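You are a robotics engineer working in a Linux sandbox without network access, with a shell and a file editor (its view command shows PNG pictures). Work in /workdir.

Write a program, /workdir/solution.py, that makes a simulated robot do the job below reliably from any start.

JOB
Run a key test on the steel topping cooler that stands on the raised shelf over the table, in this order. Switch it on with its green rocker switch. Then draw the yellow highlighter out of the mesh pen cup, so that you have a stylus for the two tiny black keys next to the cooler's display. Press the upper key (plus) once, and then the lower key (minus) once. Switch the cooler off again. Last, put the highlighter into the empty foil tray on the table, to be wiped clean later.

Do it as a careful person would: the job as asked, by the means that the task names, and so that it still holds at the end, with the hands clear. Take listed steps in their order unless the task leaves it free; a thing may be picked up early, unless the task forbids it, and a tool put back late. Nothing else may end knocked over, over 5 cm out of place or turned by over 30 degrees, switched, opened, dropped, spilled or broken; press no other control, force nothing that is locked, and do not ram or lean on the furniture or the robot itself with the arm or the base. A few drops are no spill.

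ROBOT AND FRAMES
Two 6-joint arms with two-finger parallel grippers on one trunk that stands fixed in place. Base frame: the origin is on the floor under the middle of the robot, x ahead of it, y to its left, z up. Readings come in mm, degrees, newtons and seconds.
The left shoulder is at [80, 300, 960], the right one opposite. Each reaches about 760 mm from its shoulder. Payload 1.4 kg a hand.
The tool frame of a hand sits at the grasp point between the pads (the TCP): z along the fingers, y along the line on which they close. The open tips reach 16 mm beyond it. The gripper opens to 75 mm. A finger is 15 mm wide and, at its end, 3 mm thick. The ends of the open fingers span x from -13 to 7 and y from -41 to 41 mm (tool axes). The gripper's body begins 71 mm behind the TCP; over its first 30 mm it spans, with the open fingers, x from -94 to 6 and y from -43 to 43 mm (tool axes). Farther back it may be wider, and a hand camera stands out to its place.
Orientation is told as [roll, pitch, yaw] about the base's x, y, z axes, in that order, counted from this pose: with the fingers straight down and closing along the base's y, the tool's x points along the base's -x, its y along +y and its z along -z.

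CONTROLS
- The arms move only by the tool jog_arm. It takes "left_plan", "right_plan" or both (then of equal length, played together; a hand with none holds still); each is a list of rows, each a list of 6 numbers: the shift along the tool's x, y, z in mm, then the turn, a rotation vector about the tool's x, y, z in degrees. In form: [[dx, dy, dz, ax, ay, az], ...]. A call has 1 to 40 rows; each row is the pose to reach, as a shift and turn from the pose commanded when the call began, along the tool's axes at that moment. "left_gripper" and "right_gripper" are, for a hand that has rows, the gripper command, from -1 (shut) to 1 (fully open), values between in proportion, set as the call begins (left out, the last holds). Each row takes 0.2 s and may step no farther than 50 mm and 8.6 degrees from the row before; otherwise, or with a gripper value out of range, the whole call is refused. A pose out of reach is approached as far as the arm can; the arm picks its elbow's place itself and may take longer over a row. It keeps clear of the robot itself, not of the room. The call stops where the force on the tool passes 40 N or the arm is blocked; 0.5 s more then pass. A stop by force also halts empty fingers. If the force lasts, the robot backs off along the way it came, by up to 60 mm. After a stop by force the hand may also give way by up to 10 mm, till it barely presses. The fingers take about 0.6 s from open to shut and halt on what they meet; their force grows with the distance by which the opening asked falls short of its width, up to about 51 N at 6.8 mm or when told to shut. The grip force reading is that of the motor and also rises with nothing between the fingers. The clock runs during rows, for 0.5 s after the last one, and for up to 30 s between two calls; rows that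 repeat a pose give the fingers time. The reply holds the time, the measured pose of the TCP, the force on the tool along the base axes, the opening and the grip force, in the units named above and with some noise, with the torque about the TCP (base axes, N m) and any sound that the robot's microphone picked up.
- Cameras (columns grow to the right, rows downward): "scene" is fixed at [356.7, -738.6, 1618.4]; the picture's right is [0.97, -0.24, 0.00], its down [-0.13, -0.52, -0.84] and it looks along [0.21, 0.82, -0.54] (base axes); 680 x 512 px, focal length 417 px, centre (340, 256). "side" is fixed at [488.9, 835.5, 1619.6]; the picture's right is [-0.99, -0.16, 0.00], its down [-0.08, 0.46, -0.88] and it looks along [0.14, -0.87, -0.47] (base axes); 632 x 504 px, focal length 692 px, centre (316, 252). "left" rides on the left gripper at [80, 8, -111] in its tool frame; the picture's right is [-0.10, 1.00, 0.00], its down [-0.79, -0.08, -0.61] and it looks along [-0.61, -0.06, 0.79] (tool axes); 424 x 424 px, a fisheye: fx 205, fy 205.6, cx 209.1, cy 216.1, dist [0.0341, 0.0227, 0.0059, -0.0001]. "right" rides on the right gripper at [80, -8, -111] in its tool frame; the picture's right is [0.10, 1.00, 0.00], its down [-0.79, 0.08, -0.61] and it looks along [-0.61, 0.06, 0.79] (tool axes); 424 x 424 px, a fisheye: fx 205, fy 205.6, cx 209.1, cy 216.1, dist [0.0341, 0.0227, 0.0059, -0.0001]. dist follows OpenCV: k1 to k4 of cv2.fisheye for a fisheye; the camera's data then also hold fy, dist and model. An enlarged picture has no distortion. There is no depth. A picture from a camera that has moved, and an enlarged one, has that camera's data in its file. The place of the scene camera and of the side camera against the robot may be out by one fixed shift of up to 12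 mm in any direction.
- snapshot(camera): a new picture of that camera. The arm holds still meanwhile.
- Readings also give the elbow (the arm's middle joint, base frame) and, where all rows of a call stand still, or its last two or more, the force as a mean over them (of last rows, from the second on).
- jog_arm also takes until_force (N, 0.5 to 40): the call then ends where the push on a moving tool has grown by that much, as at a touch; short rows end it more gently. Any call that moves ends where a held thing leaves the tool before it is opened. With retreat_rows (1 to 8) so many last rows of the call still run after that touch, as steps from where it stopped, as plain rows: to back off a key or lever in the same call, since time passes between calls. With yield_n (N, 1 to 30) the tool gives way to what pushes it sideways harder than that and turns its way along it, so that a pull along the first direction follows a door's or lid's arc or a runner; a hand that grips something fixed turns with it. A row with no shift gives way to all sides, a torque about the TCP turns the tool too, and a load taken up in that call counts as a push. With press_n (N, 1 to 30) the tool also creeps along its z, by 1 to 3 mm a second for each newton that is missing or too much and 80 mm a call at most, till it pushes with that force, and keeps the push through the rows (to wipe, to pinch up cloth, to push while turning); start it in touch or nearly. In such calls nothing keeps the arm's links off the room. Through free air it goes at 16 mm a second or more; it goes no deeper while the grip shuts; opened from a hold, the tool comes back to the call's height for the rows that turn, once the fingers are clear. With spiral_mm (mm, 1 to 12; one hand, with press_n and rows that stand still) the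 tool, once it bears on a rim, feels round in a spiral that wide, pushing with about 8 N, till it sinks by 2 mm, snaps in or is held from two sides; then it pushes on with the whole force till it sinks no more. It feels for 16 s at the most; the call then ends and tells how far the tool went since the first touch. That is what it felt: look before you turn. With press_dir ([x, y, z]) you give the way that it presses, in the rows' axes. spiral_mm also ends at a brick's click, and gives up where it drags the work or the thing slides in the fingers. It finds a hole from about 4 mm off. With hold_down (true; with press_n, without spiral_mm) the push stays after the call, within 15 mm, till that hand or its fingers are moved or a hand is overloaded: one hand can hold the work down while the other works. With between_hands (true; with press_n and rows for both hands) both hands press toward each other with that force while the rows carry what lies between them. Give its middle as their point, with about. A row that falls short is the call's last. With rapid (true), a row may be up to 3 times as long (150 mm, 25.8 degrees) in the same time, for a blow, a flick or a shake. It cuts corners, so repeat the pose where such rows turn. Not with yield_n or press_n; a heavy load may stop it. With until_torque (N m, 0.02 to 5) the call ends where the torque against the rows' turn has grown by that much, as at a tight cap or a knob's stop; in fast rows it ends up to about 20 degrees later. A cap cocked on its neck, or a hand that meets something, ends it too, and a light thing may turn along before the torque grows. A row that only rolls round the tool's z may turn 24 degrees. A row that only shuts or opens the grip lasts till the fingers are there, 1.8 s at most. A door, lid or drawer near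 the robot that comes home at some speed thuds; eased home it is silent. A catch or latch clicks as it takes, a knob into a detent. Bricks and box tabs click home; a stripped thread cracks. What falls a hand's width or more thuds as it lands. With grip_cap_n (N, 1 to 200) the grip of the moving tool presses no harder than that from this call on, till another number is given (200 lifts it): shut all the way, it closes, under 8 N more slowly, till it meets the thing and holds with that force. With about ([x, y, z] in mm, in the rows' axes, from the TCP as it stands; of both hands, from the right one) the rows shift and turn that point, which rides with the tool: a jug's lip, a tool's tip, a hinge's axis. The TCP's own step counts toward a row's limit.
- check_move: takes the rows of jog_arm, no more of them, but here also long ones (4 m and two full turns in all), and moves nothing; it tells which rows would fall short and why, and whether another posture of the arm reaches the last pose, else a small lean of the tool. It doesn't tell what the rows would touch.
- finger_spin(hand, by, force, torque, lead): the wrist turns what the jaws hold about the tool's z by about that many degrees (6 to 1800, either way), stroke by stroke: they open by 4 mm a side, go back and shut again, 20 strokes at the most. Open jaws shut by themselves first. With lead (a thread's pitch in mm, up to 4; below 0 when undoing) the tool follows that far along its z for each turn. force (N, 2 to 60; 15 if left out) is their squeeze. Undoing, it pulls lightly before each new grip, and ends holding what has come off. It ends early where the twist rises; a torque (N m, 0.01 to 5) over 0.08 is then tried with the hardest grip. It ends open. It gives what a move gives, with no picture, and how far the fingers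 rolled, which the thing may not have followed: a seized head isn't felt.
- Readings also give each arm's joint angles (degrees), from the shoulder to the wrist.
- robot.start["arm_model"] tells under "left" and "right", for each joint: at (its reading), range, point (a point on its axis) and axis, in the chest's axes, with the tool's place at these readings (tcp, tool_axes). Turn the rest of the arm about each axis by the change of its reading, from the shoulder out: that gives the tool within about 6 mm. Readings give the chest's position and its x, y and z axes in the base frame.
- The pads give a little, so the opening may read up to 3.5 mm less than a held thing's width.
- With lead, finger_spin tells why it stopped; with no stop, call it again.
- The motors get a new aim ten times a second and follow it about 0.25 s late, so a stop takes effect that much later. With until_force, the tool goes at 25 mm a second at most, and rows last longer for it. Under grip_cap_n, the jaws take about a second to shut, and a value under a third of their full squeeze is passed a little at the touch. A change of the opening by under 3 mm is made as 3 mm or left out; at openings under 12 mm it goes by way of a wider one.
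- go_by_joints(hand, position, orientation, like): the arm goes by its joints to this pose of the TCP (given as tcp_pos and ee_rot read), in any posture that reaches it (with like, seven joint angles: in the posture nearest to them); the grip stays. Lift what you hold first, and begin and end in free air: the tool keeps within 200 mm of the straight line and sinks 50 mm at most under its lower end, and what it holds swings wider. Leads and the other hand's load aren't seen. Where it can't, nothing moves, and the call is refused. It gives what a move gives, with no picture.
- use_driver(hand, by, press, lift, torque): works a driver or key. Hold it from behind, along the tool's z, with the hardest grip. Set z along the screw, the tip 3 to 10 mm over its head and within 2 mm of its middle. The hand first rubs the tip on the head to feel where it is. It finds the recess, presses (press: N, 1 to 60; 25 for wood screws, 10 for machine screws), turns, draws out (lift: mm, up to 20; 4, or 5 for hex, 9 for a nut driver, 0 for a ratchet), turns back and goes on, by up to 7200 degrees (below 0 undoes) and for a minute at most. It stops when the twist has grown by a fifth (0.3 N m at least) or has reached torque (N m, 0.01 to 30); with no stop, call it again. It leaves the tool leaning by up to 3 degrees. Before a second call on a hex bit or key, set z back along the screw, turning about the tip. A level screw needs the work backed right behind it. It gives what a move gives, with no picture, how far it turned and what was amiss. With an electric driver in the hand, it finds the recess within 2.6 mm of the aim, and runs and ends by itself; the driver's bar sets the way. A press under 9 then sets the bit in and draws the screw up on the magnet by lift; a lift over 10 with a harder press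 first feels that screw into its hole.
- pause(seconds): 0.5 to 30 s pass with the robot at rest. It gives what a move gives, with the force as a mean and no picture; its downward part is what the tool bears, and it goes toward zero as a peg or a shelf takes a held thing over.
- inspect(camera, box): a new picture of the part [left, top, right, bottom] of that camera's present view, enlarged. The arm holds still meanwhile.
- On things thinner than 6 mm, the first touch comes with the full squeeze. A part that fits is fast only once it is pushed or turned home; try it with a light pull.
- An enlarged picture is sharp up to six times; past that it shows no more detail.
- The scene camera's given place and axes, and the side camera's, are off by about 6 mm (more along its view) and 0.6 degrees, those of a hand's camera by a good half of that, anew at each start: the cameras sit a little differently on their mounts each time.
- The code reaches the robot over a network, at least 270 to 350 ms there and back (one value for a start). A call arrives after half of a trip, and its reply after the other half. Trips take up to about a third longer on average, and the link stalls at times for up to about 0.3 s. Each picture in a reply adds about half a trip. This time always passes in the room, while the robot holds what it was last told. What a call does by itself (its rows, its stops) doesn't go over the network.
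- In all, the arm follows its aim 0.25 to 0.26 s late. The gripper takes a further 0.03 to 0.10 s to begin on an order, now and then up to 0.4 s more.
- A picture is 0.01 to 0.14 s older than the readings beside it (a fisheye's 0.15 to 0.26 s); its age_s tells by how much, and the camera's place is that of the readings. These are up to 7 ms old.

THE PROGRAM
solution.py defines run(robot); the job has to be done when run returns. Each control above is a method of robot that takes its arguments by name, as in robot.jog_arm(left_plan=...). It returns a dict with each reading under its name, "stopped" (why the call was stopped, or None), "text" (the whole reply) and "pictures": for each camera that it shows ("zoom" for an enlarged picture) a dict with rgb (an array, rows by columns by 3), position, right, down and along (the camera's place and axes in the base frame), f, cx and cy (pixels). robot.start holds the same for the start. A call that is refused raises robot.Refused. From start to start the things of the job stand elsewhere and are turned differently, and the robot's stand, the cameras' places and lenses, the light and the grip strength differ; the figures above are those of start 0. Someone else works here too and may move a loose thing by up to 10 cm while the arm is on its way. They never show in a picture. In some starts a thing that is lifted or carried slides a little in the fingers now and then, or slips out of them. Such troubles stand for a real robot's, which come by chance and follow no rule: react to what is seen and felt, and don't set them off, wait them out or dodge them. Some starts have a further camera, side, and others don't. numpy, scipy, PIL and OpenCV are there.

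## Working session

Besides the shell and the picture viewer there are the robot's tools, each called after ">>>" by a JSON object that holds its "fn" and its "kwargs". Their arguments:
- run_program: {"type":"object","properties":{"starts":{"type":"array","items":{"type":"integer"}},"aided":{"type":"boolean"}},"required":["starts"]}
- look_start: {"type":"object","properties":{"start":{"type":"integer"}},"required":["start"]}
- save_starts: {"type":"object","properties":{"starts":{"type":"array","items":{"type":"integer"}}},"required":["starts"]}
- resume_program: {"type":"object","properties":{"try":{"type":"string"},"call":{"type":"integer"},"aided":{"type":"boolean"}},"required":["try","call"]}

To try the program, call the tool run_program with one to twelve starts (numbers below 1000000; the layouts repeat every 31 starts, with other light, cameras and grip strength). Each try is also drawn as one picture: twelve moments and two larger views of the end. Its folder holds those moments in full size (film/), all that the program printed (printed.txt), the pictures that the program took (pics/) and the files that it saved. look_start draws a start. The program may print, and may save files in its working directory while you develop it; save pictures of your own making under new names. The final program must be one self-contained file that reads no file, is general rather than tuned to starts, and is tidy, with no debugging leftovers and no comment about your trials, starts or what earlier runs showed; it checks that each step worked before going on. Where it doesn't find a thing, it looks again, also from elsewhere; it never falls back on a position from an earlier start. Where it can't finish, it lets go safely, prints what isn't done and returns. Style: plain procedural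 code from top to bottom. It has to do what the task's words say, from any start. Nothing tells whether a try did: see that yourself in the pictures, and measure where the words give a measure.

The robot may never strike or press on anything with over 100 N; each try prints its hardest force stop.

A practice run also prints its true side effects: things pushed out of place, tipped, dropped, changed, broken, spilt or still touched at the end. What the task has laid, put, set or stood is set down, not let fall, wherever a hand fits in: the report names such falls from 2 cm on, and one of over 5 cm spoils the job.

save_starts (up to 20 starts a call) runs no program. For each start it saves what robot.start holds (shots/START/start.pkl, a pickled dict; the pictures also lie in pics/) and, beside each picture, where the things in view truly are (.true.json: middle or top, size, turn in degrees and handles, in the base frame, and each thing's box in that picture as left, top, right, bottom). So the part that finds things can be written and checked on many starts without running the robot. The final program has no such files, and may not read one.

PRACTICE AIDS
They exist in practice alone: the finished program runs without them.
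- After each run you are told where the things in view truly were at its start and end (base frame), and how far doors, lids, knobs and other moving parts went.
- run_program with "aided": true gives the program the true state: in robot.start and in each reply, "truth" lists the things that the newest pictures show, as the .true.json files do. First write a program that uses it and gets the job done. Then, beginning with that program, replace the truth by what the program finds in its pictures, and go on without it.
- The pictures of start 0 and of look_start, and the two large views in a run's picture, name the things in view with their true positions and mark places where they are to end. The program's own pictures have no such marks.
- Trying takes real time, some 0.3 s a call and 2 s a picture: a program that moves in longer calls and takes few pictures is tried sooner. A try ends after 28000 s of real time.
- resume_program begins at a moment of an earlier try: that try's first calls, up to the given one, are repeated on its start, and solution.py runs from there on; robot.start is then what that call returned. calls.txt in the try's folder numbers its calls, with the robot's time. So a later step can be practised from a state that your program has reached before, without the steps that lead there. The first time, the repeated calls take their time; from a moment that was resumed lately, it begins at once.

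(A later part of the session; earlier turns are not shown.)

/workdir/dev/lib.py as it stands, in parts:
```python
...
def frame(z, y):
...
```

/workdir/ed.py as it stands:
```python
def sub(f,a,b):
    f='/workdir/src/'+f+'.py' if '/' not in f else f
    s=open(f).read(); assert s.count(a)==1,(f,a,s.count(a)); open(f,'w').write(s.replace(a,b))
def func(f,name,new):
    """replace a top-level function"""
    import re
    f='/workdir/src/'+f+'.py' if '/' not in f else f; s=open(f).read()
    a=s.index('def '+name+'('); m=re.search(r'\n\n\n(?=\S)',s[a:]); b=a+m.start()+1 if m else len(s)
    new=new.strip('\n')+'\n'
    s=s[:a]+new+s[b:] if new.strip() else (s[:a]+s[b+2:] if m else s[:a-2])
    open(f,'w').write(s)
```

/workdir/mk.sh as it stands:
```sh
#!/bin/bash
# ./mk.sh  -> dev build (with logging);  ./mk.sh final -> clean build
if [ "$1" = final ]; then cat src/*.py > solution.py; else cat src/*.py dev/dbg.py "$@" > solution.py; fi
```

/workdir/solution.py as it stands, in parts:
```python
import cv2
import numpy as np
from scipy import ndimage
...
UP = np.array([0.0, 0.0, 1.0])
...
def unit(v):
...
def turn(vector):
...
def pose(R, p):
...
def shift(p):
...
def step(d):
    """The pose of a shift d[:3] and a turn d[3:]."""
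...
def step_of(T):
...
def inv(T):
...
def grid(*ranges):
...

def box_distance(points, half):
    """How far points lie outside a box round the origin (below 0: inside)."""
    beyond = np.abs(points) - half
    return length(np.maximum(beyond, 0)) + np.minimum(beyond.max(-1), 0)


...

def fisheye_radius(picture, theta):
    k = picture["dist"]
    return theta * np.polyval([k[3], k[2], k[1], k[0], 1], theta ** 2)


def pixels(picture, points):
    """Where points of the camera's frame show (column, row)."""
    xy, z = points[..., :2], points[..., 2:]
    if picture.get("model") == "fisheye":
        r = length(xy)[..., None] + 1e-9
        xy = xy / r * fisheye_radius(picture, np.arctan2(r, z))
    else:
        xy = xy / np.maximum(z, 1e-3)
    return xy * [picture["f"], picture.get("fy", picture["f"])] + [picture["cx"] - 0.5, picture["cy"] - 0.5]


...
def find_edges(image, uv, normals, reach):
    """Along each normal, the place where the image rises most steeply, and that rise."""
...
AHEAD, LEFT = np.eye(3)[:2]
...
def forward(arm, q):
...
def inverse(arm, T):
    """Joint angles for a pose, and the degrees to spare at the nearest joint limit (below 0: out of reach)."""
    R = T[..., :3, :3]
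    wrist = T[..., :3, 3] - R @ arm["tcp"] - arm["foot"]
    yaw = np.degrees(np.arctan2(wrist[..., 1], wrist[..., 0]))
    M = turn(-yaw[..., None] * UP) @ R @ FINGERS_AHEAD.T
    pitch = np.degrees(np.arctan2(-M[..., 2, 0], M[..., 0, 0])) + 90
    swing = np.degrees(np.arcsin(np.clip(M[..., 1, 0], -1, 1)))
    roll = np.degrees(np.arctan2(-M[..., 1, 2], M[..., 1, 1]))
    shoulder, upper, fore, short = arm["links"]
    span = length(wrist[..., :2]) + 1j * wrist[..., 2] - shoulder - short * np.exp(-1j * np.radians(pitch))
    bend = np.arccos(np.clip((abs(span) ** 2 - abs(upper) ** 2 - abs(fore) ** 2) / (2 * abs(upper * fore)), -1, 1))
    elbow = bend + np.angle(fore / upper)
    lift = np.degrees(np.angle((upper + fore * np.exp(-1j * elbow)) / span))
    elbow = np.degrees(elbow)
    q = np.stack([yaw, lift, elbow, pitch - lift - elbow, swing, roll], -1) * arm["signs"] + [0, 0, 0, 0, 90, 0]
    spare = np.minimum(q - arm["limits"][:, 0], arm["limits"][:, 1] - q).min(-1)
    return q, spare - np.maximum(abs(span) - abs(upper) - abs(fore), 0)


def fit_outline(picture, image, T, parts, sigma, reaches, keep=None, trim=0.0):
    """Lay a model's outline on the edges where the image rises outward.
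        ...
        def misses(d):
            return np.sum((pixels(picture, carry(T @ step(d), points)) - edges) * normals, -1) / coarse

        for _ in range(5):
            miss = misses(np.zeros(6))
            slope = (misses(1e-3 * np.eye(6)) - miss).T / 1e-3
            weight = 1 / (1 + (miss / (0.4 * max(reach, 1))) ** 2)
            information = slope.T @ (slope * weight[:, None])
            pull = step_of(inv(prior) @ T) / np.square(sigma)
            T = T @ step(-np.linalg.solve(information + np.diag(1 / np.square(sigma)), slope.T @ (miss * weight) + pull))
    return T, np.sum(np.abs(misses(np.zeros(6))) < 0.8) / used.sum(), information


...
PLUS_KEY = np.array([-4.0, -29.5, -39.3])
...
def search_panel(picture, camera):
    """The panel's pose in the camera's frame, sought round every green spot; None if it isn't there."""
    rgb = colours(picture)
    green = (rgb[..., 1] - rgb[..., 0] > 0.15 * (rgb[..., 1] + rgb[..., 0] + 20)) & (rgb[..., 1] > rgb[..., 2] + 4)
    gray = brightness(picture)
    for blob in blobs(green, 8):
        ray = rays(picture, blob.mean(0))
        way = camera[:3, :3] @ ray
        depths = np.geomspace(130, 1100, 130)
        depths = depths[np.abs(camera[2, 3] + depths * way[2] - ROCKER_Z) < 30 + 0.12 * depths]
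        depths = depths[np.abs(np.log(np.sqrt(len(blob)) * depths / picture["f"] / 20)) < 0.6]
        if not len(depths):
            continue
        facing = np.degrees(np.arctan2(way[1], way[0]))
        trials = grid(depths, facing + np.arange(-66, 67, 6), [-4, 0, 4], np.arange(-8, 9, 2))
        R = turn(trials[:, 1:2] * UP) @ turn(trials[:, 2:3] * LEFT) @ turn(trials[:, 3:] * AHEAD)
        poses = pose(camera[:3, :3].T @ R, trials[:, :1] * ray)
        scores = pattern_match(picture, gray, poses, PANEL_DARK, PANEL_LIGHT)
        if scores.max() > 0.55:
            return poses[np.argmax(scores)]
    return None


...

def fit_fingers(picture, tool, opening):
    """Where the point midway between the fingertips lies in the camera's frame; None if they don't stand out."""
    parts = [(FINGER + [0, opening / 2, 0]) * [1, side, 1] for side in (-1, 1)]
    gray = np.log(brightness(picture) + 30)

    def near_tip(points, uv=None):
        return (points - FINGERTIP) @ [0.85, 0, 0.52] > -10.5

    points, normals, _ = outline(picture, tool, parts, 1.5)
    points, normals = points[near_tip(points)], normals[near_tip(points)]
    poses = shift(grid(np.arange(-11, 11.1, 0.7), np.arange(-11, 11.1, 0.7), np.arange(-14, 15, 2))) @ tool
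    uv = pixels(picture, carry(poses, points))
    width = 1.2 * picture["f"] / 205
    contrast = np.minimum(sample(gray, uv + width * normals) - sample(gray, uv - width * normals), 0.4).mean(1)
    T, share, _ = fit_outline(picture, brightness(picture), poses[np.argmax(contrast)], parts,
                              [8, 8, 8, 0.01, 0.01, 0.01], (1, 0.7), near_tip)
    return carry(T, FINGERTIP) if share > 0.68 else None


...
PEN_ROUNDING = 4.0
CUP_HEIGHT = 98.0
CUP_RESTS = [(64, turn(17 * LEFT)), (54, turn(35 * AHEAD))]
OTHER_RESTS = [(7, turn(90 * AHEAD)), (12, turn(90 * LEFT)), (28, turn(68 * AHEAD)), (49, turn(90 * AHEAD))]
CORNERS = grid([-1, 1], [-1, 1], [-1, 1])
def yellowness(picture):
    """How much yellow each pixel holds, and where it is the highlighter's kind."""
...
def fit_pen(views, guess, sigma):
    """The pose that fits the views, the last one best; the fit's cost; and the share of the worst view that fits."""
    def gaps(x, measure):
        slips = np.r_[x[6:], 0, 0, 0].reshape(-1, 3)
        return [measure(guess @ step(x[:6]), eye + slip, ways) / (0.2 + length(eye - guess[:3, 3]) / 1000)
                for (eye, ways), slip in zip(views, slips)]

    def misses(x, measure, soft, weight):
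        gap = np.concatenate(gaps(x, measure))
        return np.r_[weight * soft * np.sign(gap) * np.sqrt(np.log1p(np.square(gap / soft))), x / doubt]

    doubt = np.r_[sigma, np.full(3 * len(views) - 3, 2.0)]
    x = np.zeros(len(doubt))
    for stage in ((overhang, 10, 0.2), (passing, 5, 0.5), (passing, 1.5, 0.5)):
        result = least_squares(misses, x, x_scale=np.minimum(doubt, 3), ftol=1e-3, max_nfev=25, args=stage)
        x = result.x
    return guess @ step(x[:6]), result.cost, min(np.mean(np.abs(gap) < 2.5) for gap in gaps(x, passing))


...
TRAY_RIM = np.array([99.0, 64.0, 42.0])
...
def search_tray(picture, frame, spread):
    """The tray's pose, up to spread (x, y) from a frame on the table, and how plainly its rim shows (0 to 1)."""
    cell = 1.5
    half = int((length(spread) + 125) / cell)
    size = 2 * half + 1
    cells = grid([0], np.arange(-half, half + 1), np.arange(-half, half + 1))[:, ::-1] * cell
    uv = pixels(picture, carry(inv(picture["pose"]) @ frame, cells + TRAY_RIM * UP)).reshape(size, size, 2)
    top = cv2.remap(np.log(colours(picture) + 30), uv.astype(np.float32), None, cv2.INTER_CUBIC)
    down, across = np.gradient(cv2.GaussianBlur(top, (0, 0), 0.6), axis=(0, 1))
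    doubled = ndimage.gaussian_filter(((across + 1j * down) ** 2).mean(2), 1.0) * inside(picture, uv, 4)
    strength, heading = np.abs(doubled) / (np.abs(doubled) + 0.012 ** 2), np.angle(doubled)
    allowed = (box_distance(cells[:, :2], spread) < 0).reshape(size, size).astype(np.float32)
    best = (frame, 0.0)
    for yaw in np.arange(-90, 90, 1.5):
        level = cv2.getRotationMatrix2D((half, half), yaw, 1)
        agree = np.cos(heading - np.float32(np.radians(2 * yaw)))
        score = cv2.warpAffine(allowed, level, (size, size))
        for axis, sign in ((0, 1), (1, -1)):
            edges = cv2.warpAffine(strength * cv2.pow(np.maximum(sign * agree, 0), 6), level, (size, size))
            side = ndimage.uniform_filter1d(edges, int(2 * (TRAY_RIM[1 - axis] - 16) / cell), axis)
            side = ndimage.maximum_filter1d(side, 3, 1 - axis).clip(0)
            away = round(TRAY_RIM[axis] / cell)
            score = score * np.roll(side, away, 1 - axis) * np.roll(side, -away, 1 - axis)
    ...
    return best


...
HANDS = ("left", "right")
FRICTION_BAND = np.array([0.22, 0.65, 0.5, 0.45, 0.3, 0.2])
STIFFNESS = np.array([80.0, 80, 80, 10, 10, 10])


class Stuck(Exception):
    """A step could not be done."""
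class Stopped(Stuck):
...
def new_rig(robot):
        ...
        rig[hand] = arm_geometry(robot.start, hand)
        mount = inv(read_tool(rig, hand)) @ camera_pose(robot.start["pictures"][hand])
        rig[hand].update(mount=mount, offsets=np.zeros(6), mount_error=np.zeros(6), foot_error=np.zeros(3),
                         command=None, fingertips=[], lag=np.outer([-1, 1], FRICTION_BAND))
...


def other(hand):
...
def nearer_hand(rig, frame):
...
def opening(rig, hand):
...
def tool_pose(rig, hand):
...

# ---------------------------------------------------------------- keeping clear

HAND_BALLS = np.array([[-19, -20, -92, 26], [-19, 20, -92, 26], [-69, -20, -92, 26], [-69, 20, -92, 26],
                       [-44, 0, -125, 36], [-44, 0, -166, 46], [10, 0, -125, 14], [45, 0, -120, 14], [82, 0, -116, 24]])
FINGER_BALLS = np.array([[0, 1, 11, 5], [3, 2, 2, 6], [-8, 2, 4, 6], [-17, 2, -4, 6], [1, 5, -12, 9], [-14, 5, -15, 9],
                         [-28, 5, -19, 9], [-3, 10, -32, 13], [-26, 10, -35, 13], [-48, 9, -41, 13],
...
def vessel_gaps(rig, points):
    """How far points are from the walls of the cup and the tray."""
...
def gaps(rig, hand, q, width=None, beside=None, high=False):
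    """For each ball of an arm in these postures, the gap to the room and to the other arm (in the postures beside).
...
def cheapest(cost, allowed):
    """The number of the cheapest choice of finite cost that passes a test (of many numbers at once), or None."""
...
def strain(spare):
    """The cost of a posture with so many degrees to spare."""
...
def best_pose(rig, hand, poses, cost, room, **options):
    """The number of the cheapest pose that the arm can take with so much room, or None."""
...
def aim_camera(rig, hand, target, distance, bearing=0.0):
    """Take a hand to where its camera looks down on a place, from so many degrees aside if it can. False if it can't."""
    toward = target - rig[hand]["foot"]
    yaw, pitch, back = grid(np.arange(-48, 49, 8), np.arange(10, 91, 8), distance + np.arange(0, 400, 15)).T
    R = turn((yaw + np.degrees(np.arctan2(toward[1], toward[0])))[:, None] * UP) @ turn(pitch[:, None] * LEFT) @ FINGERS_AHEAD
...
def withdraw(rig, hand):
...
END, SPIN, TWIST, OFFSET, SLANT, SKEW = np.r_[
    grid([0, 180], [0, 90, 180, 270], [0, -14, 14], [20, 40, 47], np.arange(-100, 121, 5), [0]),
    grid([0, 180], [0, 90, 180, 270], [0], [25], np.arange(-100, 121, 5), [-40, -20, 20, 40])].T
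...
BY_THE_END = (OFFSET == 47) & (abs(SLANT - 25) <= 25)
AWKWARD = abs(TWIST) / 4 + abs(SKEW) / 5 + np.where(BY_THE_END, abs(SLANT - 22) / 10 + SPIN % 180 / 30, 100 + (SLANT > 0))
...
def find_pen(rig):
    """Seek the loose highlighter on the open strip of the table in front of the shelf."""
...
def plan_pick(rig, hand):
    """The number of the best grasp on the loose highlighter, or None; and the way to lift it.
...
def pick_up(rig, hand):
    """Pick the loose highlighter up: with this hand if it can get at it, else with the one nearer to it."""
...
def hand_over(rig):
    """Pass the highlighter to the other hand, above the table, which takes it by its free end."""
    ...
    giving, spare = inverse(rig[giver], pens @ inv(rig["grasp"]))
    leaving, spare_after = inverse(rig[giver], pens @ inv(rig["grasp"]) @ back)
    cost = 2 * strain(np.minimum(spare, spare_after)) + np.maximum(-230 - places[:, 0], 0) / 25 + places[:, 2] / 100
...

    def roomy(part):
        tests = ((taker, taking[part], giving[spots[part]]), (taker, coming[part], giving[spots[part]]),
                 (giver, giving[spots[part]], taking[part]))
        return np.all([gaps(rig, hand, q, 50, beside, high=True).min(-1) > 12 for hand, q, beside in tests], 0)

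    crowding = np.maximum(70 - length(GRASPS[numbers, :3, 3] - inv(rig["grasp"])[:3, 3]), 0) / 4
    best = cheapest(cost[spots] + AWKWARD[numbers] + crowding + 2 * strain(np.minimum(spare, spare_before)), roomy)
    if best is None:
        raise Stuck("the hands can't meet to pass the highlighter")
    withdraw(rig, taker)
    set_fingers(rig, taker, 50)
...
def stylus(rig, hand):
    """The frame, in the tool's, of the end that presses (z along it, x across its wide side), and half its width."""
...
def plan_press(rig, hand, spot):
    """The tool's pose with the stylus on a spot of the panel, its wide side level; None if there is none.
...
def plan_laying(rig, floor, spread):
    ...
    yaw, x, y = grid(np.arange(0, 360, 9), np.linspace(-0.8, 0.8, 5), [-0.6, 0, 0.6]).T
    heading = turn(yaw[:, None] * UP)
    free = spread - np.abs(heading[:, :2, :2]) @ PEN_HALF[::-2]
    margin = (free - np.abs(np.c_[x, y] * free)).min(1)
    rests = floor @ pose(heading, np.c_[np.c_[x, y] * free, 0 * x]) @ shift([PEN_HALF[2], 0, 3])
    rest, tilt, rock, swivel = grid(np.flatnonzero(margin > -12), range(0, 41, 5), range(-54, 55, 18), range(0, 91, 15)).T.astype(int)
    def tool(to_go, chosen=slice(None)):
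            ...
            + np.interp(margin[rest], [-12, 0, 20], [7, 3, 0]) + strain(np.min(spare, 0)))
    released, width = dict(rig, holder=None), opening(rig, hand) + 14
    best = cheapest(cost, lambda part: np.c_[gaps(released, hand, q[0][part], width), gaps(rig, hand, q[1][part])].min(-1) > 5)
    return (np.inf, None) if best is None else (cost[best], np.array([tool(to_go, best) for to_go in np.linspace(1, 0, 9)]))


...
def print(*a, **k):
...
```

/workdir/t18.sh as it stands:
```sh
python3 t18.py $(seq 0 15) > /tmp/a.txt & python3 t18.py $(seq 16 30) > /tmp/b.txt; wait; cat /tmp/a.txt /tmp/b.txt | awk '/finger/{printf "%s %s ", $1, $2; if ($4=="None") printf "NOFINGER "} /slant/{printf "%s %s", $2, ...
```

```bash
cd /workdir && python - <<'E'
from ed import *
func('h_press','take_stylus','''
def take_stylus(rig, spot=PLUS_KEY):
    """Get the highlighter into the hand nearer the panel, held so that it can press a spot.

    Its free end has to stand well out of the fingers and, if that can be had, on the camera's side.
    """
    hand = nearer_hand(rig, rig["panel"])
    if not rig["holder"]:
        find_pen(rig)
        number = plan_pick(rig, hand)[0]
        pick_up(rig, hand if number is not None and BY_THE_END[number] else other(hand))
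    for _ in range(3):
        aside, _, ahead = stylus(rig, hand)[0][:3, 3]
        if ahead > 55 and aside > -10 - 15 * rig["setbacks"] and plan_press(rig, hand, spot) is not None:
            return withdraw(rig, other(hand))
        hand_over(rig)
    raise Stuck("the highlighter can't be held for pressing")
''')
E
./mk.sh final; awk 'length>120{c++} END{print c, NR}' solution.py; awk 'length>120{print FILENAME":"FNR": "$0}' src/*.py
```

```text
25 1485
src/b_cam.py:27:     xy = (np.asarray(uv, float) + 0.5 - [picture["cx"], picture["cy"]]) / [picture["f"], picture.get("fy", picture["f"])]
src/d_fit.py:30:             T = T @ step(-np.linalg.solve(information + np.diag(1 / np.square(sigma)), slope.T @ (miss * weight) + pull))
src/d_fit.py:99:     T, share, information = fit_outline(picture, gray, poses[scores.argmax()], parts, [20, 20, 20, 3, 3, 3], (4, 3, 2, 1.2), trim=1)
src/d_pen.py:43:     uv, rise = find_edges(-yellowness(picture)[0], np.c_[ring.real, ring.imag], unit(np.c_[tangent.imag, -tangent.real]), 3)
src/d_pen.py:64:     return (corners[..., :2] @ around + PEN_ROUNDING - corners[..., 2:] * (seen[:, :2] @ around / seen[:, 2:]).max(0)).max(-2)
src/e_move.py:96:         out = [[(panel[2, 3] - ROCKER_Z) / 2], x[:30] / np.tile([0.8, 1, 1, 2.5, 2.5, 3, 3, 3, 5, 0.3, 0.3, 0.3, 12, 6, 5], 2)]
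src/e_move.py:103:             camera = shift(foot_error - arm["foot_error"]) @ forward(arm, q + offsets) @ arm["mount"] @ step(mount_error)
src/e_move.py:137:     along = np.array([[0.5, 0.5, 0, 0], [0, 1, 0, 0], [0, 0.75, 0.25, 0], [0, 0.5, 0.5, 0], [0, 0.25, 0.75, 0], [0, 0, 1, 0]])
src/e_move.py:147:     for frame, half, rounding, height in ((rig["cup"], [0, 0], 41, CUP_HEIGHT), (rig["tray"], TRAY_RIM[:2] - 22, 18, TRAY_RIM[2])):
src/e_move.py:199:     wanted = {high: np.minimum(gaps(rig, hand, np.array([start, goal]), high=high).min(0) - 4, 35) for high in (True, False)}
src/e_move.py:281:     """How far each joint's aim has to be ahead for these turns; a joint that stands still keeps the lead that it has."""
src/e_move.py:315:     """Take a hand to where its camera looks down on a place, from so many degrees aside if it can. False if it can't."""
src/e_move.py:318:     R = turn((yaw + np.degrees(np.arctan2(toward[1], toward[0])))[:, None] * UP) @ turn(pitch[:, None] * LEFT) @ FINGERS_AHEAD
src/e_move.py:327:     """Cameras that overlook the table: the fixed ones, unless they keep failing, then the hands', at one place after another."""
src/g_pen.py:13: AWKWARD = abs(TWIST) / 4 + abs(SKEW) / 5 + np.where(BY_THE_END, abs(SLANT - 22) / 10 + SPIN % 180 / 30, 100 + (SLANT > 0))
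src/g_pen.py:66:     guess = tool_pose(rig, hand) @ pose(turn(np.degrees(np.cross(R @ across, LEFT))) @ R, rig["grasp"][:3, 3] * [1, 0, 1])
src/g_pen.py:125:         cost += np.interp((vessel_gaps(rig, centres) - radii).min(-1) - abs(SKEW) / 4, [-25, 15, 50], [38, 5, 0], left=np.inf)
src/g_pen.py:175:     spots, numbers = random.choice(np.flatnonzero(usable), 120000), random.choice(np.flatnonzero(AWKWARD < AWKWARD.min() + 3.2), 120000)
src/h_press.py:28:     yaw, pitch, roll, side = grid(np.arange(-30, 31, 3), np.arange(-15 if held else -30, 16, 3), [-14, -7, 0, 7, 14], [-90, 90]).T
src/h_press.py:35:     best = best_pose(rig, hand, poses, cost + strain(spare) + (2 if held else 12) * strain(q[:, 2] - rig[hand]["limits"][2, 0]), 2)
src/h_press.py:121:     """Flip the rocker: with the shut fingers if the hand is empty and reaches it, else with the highlighter at its edge."""
src/i_tray.py:10:     """Measure the tray, up to doubt mm from a guess. False if it isn't there; it may show faintly if it lies as before."""
src/i_tray.py:56:     rest, tilt, rock, swivel = grid(np.flatnonzero(margin > -12), range(0, 41, 5), range(-54, 55, 18), range(0, 91, 15)).T.astype(int)
src/i_tray.py:67:     best = cheapest(cost, lambda part: np.c_[gaps(released, hand, q[0][part], width), gaps(rig, hand, q[1][part])].min(-1) > 5)
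src/i_tray.py:68:     return (np.inf, None) if best is None else (cost[best], np.array([tool(to_go, best) for to_go in np.linspace(1, 0, 9)]))
```

```bash
cd /workdir && cp -r src bak/src021a && cat src/*.py > /tmp/old_solution.py && python - <<'E'
from ed import *
sub('a_geom','import cv2\n','''"""Key test on the topping cooler: switch on, press plus and minus with the highlighter, switch off, lay it in the tray.

The arms are soft and their readings are off, so each arm is first calibrated on the cooler's panel, and every grasp
and press is led by the hand's camera. Each step is checked (by the display, the keys' click, the grip or a picture)
and begun anew after a setback.
"""
import cv2
''')
sub('b_cam','''def fisheye_radius(''','''def focal_lengths(picture):
    return [picture["f"], picture.get("fy", picture["f"])]


def fisheye_radius(''')
sub('b_cam','xy * [picture["f"], picture.get("fy", picture["f"])]','xy * focal_lengths(picture)')
sub('b_cam','/ [picture["f"], picture.get("fy", picture["f"])]','/ focal_lengths(picture)')
sub('d_fit','''            pull = step_of(inv(prior) @ T) / np.square(sigma)
            T = T @ step(-np.linalg.solve(information + np.diag(1 / np.square(sigma)), slope.T @ (miss * weight) + pull))
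''','''            pull = slope.T @ (miss * weight) + step_of(inv(prior) @ T) / np.square(sigma)
            T = T @ step(-np.linalg.solve(information + np.diag(1 / np.square(sigma)), pull))
''')
sub('d_fit','''    T, share, information = fit_outline(picture, gray, poses[scores.argmax()], parts, [20, 20, 20, 3, 3, 3], (4, 3, 2, 1.2), trim=1)
''','''    T, share, information = fit_outline(picture, gray, poses[scores.argmax()], parts,
                                        [20, 20, 20, 3, 3, 3], (4, 3, 2, 1.2), trim=1)
''')
sub('d_pen','''    uv, rise = find_edges(-yellowness(picture)[0], np.c_[ring.real, ring.imag], unit(np.c_[tangent.imag, -tangent.real]), 3)
''','''    normals = unit(np.c_[tangent.imag, -tangent.real])
    uv, rise = find_edges(-yellowness(picture)[0], np.c_[ring.real, ring.imag], normals, 3)
''')
sub('d_pen','''    return (corners[..., :2] @ around + PEN_ROUNDING - corners[..., 2:] * (seen[:, :2] @ around / seen[:, 2:]).max(0)).max(-2)
''','''    spread = (seen[:, :2] @ around / seen[:, 2:]).max(0)
    return (corners[..., :2] @ around + PEN_ROUNDING - corners[..., 2:] * spread).max(-2)
''')
sub('e_move','''FRICTION_BAND = np.array([0.22, 0.65, 0.5, 0.45, 0.3, 0.2])
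STIFFNESS = np.array([80.0, 80, 80, 10, 10, 10])
''','''FRICTION_BAND = np.array([0.22, 0.65, 0.5, 0.45, 0.3, 0.2])  # degrees by which each joint trails its aim
STIFFNESS = np.array([80.0, 80, 80, 10, 10, 10])  # N m per radian
ARM_DOUBT = np.r_[[0.8, 1, 1, 2.5, 2.5, 3], [3, 3, 5, 0.3, 0.3, 0.3], [12, 6, 5]]  # joint offsets, camera mount, foot
''')
sub('e_move','np.tile([0.8, 1, 1, 2.5, 2.5, 3, 3, 3, 5, 0.3, 0.3, 0.3, 12, 6, 5], 2)','np.tile(ARM_DOUBT, 2)')
sub('e_move','''            camera = shift(foot_error - arm["foot_error"]) @ forward(arm, q + offsets) @ arm["mount"] @ step(mount_error)
            out.append(weight @ step_of(inv(camera @ seen) @ panel))
''','''            tool = shift(foot_error - arm["foot_error"]) @ forward(arm, q + offsets)
            out.append(weight @ step_of(inv(tool @ arm["mount"] @ step(mount_error) @ seen) @ panel))
''')
sub('e_move','''    along = np.array([[0.5, 0.5, 0, 0], [0, 1, 0, 0], [0, 0.75, 0.25, 0], [0, 0.5, 0.5, 0], [0, 0.25, 0.75, 0], [0, 0, 1, 0]])
''','''    along = np.r_[[[0.5, 0.5, 0, 0]], np.linspace([0, 1, 0, 0], [0, 0, 1, 0], 5)]
''')
sub('e_move','''    for frame, half, rounding, height in ((rig["cup"], [0, 0], 41, CUP_HEIGHT), (rig["tray"], TRAY_RIM[:2] - 22, 18, TRAY_RIM[2])):
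''','''    for frame, half, rounding, height in ((rig["cup"], [0, 0], CUP_RADIUS, CUP_HEIGHT),
                                          (rig["tray"], TRAY_RIM[:2] - 22, 18, TRAY_RIM[2])):
''')
sub('d_pen','CUP_HEIGHT = 98.0\n','CUP_HEIGHT = 98.0\nCUP_RADIUS = 41.0\n')
sub('e_move','''    wanted = {high: np.minimum(gaps(rig, hand, np.array([start, goal]), high=high).min(0) - 4, 35) for high in (True, False)}
''','''    ends = np.array([start, goal])
    wanted = {high: np.minimum(gaps(rig, hand, ends, high=high).min(0) - 4, 35) for high in (True, False)}
''')
sub('e_move','a joint that stands still keeps the lead that it has.','a joint that stands still keeps its lead.')
sub('e_move','''"""Take a hand to where its camera looks down on a place, from so many degrees aside if it can. False if it can't."""''','''"""Take a hand to where its camera looks down on a place, from about so many degrees aside. False if it can't."""''')
sub('e_move','''    toward = target - rig[hand]["foot"]
    yaw, pitch, back''','''    facing = heading(target - rig[hand]["foot"])
    yaw, pitch, back''')
sub('e_move','turn((yaw + np.degrees(np.arctan2(toward[1], toward[0])))[:, None] * UP)','turn((facing + yaw)[:, None] * UP)')
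sub('a_geom','def box_distance(','''def heading(v):
    return np.degrees(np.arctan2(v[..., 1], v[..., 0]))


def box_distance(''')
sub('c_arm','np.degrees(np.arctan2(wrist[..., 1], wrist[..., 0]))','heading(wrist)')
sub('d_fit','''        facing = np.degrees(np.arctan2(way[1], way[0]))
        trials = grid(depths, facing + np''','''        trials = grid(depths, heading(way) + np''')
sub('d_tray','strength, heading =','strength, phase ='); sub('d_tray','np.cos(heading - ','np.cos(phase - ')
sub('i_tray','heading = turn(yaw','headings = turn(yaw'); sub('i_tray','np.abs(heading[','np.abs(headings['); sub('i_tray','pose(heading, ','pose(headings, ')
sub('e_move',"""the fixed ones, unless they keep failing, then the hands', at one place after another.""","""the fixed ones, unless they keep failing, then the hands', place by place.""")
sub('e_move','''keeping clear

HAND''','''keeping clear
# The hand is covered with balls (centre in the tool's frame, radius) and the room with boxes (two corners): cooler,
# shelf, its leg, table and tray sealer in the panel's frame, and the robot's stand in the base frame.

HAND''')
sub('g_pen','''AWKWARD = abs(TWIST) / 4 + abs(SKEW) / 5 + np.where(BY_THE_END, abs(SLANT - 22) / 10 + SPIN % 180 / 30, 100 + (SLANT > 0))
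''','''AWKWARD = (abs(TWIST) / 4 + abs(SKEW) / 5
           + np.where(BY_THE_END, abs(SLANT - 22) / 10 + SPIN % 180 / 30, 100 + (SLANT > 0)))
''')
sub('g_pen','''    guess = tool_pose(rig, hand) @ pose(turn(np.degrees(np.cross(R @ across, LEFT))) @ R, rig["grasp"][:3, 3] * [1, 0, 1])
''','''    square = turn(np.degrees(np.cross(R @ across, LEFT))) @ R
    guess = tool_pose(rig, hand) @ pose(square, rig["grasp"][:3, 3] * [1, 0, 1])
''')
sub('g_pen','''        cost += np.interp((vessel_gaps(rig, centres) - radii).min(-1) - abs(SKEW) / 4, [-25, 15, 50], [38, 5, 0], left=np.inf)
''','''        nearest = (vessel_gaps(rig, centres) - radii).min(-1) - abs(SKEW) / 4
        cost += np.interp(nearest, [-25, 15, 50], [38, 5, 0], left=np.inf)
''')
sub('g_pen','''    spots, numbers = random.choice(np.flatnonzero(usable), 120000), random.choice(np.flatnonzero(AWKWARD < AWKWARD.min() + 3.2), 120000)
''','''    spots = random.choice(np.flatnonzero(usable), 120000)
    numbers = random.choice(np.flatnonzero(AWKWARD < AWKWARD.min() + 3.2), 120000)
''')
sub('h_press','''    yaw, pitch, roll, side = grid(np.arange(-30, 31, 3), np.arange(-15 if held else -30, 16, 3), [-14, -7, 0, 7, 14], [-90, 90]).T
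''','''    yaw, pitch, roll, side = grid(range(-30, 31, 3), range(-15 if held else -30, 16, 3), range(-14, 15, 7), [-90, 90]).T
''')
sub('h_press','''    best = best_pose(rig, hand, poses, cost + strain(spare) + (2 if held else 12) * strain(q[:, 2] - rig[hand]["limits"][2, 0]), 2)
''','''    cost += strain(spare) + (2 if held else 12) * strain(q[:, 2] - rig[hand]["limits"][2, 0])
    best = best_pose(rig, hand, poses, cost, 2)
''')
sub('h_press','with the shut fingers if the hand is empty and reaches it, else with the highlighter at its edge.','with the shut fingers if they are empty and reach it, else with the highlighter at its edge.')
sub('i_tray',"""False if it isn't there; it may show faintly if it lies as before.""","""False if it isn't there; a faint rim does if it hasn't moved.""")
sub('i_tray','''    rest, tilt, rock, swivel = grid(np.flatnonzero(margin > -12), range(0, 41, 5), range(-54, 55, 18), range(0, 91, 15)).T.astype(int)
''','''    ways = grid(np.flatnonzero(margin > -12), range(0, 41, 5), range(-54, 55, 18), range(0, 91, 15))
    rest, tilt, rock, swivel = ways.T.astype(int)
''')
sub('i_tray','''    released, width = dict(rig, holder=None), opening(rig, hand) + 14
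    best = cheapest(cost, lambda part: np.c_[gaps(released, hand, q[0][part], width), gaps(rig, hand, q[1][part])].min(-1) > 5)
    return (np.inf, None) if best is None else (cost[best], np.array([tool(to_go, best) for to_go in np.linspace(1, 0, 9)]))
''','''
    def roomy(part):
        released = gaps(dict(rig, holder=None), hand, q[0][part], opening(rig, hand) + 14)
        return np.c_[released, gaps(rig, hand, q[1][part])].min(-1) > 5

    best = cheapest(cost, roomy)
    if best is None:
        return np.inf, None
    return cost[best], np.array([tool(to_go, best) for to_go in np.linspace(1, 0, 9)])
''')
E
./mk.sh final; awk 'length>120{print FILENAME":"FNR": "$0}' src/*.py; grep -n -B2 "^# ------" solution.py | grep -v "^[0-9]*-$\|^--$\|# -----"; python - <<'E'
import ast,builtins,re
src=open('/workdir/solution.py').read(); t=ast.parse(src)
top={}
for n in t.body:
    if isinstance(n,(ast.FunctionDef,ast.ClassDef)): top[n.name]=n
    elif isinstance(n,ast.Assign):
        for x in ast.walk(n.targets[0]):
            if isinstance(x,ast.Name): top[x.id]=n
    elif isinstance(n,(ast.Import,ast.ImportFrom)):
        for a in n.names: top[a.asname or a.name]=n
loads=[x.id for x in ast.walk(t) if isinstance(x,ast.Name) and isinstance(x.ctx,ast.Load)]
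print('unused',[k for k in top if k not in loads])
for n in t.body:
    if isinstance(n,ast.FunctionDef):
        st={x.id for x in ast.walk(n) if isinstance(x,ast.Name) and isinstance(x.ctx,ast.Store)}|{a.arg for a in ast.walk(n) if isinstance(a,ast.arg)}|{f.name for f in ast.walk(n) if isinstance(f,(ast.FunctionDef,ast.ExceptHandler)) and f is not n and f.name}
        ld={x.id for x in ast.walk(n) if isinstance(x,ast.Name) and isinstance(x.ctx,ast.Load)}
        a,b,c=st-ld-{'_'},ld-st-set(top)-set(dir(builtins)),st&set(top)
        if a or b or c: print(n.name,'unused',a,'undefined',b,'shadows',c)
print(len(re.findall(r'\n\n\n\n',src)))
E
sed -i 's/^python3 t18.py/python3 t18.py/' t18.sh; ./mk.sh; bash t18.sh 2>&1 | cut -c1-60 | awk '{printf "%s | ", $0}'
```

```text
11-from scipy.spatial.transform import Rotation
510-    return None
888-                withdraw(rig, hand)
1314-        raise Stuck("the key didn't click")
1453-        raise Stuck("the highlighter doesn't lie in the tray")
unused ['run']
fit_fingers unused set() undefined set() shadows {'opening'}
fit_pen unused set() undefined set() shadows {'gaps'}
new_rig unused set() undefined set() shadows {'mount'}
hand_over unused {'leaving'} undefined set() shadows set()
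0
0 left 40.0 tray 645 14.9 laying right 2.8 tcp [-5.7 0. 82.2 | 1 right 25.0 tray 334 4.7 laying right 4.7 tcp [-22.3 7.2 98 | 2 left 50.0 tray 522 inf laying right 3.4 tcp [ 4.4 -0.7 88. | 3 left 30.0 tray 582 3.5 laying right 2.6 tcp [-4.5 0. 88.7] | 4 left 25.0 tray 639 3.3 laying left 3.3 tcp [-4.5 -0. 88.7] | 5 left 40.0 tray 537 19.9 laying right 2.8 tcp [15.1 -2.4 94 | 6 left 30.0 tray 609 3.6 laying right 2.7 tcp [ 4.4 0.7 88.7 | 7 left 25.0 tray 619 3.1 laying left 3.1 tcp [ 5.6 -0.9 82.2 | 8 left 50.0 tray 559 inf laying right 2.6 tcp [-15.1 2.4 94. | 9 left NOFINGER 40.0 tray 500 15.0 laying right 2.6 tcp [15. | 10 left 40.0 tray 536 9.3 laying right 2.5 tcp [15.1 2.4 94. | 11 left NOFINGER 45.0 tray 495 inf laying right 2.6 tcp [-15 | 12 left 40.0 tray 544 inf laying right 2.6 tcp [15.1 -2.4 94 | 13 left NOFINGER 40.0 tray 453 10.5 laying right 3.5 tcp [15 | 14 left 25.0 tray 651 3.8 laying left 3.8 tcp [-1.5 -0.2 88. | 15 left 45.0 tray 541 17.7 laying right 2.5 tcp [15.2 0. 94. | 16 left 25.0 tray 480 7.2 laying right 2.9 tcp [-15.1 2.4 94 | 17 left 35.0 tray 599 inf laying right 2.6 tcp [ 4.5 0. 88.7 | 18 left 40.0 tray 543 4.5 laying right 2.6 tcp [-15.1 -2.4 9 | 19 left 45.0 tray 518 inf laying right 2.5 tcp [-15.1 -2.4 9 | 20 left 50.0 tray 524 inf laying right 5.0 tcp [ 1.4 0.5 88. | 21 right 25.0 tray 457 2.7 laying right 2.7 tcp [-15.2 0. 94 | 22 left 25.0 tray 608 4.4 laying left 4.4 tcp [-1.4 0.5 88.1 | 23 left 45.0 tray 592 inf laying right 6.7 tcp [21.4 0.9 88. | 24 left 25.0 tray 515 2.6 laying left 2.6 tcp [-15.2 -0. 94. | 25 right 25.0 tray 331 5.1 laying right 5.1 tcp [22.3 -7.2 9 | 26 left 35.0 tray 574 5.3 laying right 2.5 tcp [-15.2 0. 94. | 27 left 25.0 tray 605 3.1 laying left 3.1 tcp [ 4.5 0. 88.7] | 28 left 40.0 tray 703 inf laying right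 15.5 tcp [-5.1 -8.7 7 | 29 left 40.0 tray 486 16.4 laying right 2.5 tcp [15.1 -2.4 9 | 30 left 25.0 tray 562 3.6 laying left 3.6 tcp [ 4.5 0. 88.7] | 
```

```bash
cd /workdir && python - <<'E'
from ed import *
sub('d_fit','def fit_fingers(picture, tool, opening):','def fit_fingers(picture, tool, width):'); sub('d_fit','[0, opening / 2, 0]','[0, width / 2, 0]')
sub('d_pen','    def gaps(x, measure):','    def errors(x, measure):'); sub('d_pen','''        gap = np.concatenate(gaps(x, measure))
        return np.r_[weight * soft * np.sign(gap) * np.sqrt(np.log1p(np.square(gap / soft))), x / doubt]''','''        error = np.concatenate(errors(x, measure))
        return np.r_[weight * soft * np.sign(error) * np.sqrt(np.log1p(np.square(error / soft))), x / doubt]''')
sub('d_pen','min(np.mean(np.abs(gap) < 2.5) for gap in gaps(x, passing))','min(np.mean(np.abs(error) < 2.5) for error in errors(x, passing))')
sub('e_move','        mount = inv(read_tool','        camera = inv(read_tool'); sub('e_move','mount=mount,','mount=camera,')
sub('g_pen','''    leaving, spare_after = inverse(rig[giver], pens @ inv(rig["grasp"]) @ back)''','''    spare_after = inverse(rig[giver], pens @ inv(rig["grasp"]) @ back)[1]''')
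import glob
fs=sorted(glob.glob('src/*.py'))
for i,f in enumerate(fs):
    s=open(f).read().strip('\n')+'\n'
    open(f,'w').write(('\n\n' if i else '')+s)
E
./mk.sh final; awk 'length>120' solution.py; grep -n -B2 "^# ------" solution.py | grep -v "^[0-9]*-$\|^--$\|# -----"; python -c "import solution"; cp -r src bak/src021; ./mk.sh
```

```text
11-from scipy.spatial.transform import Rotation
```

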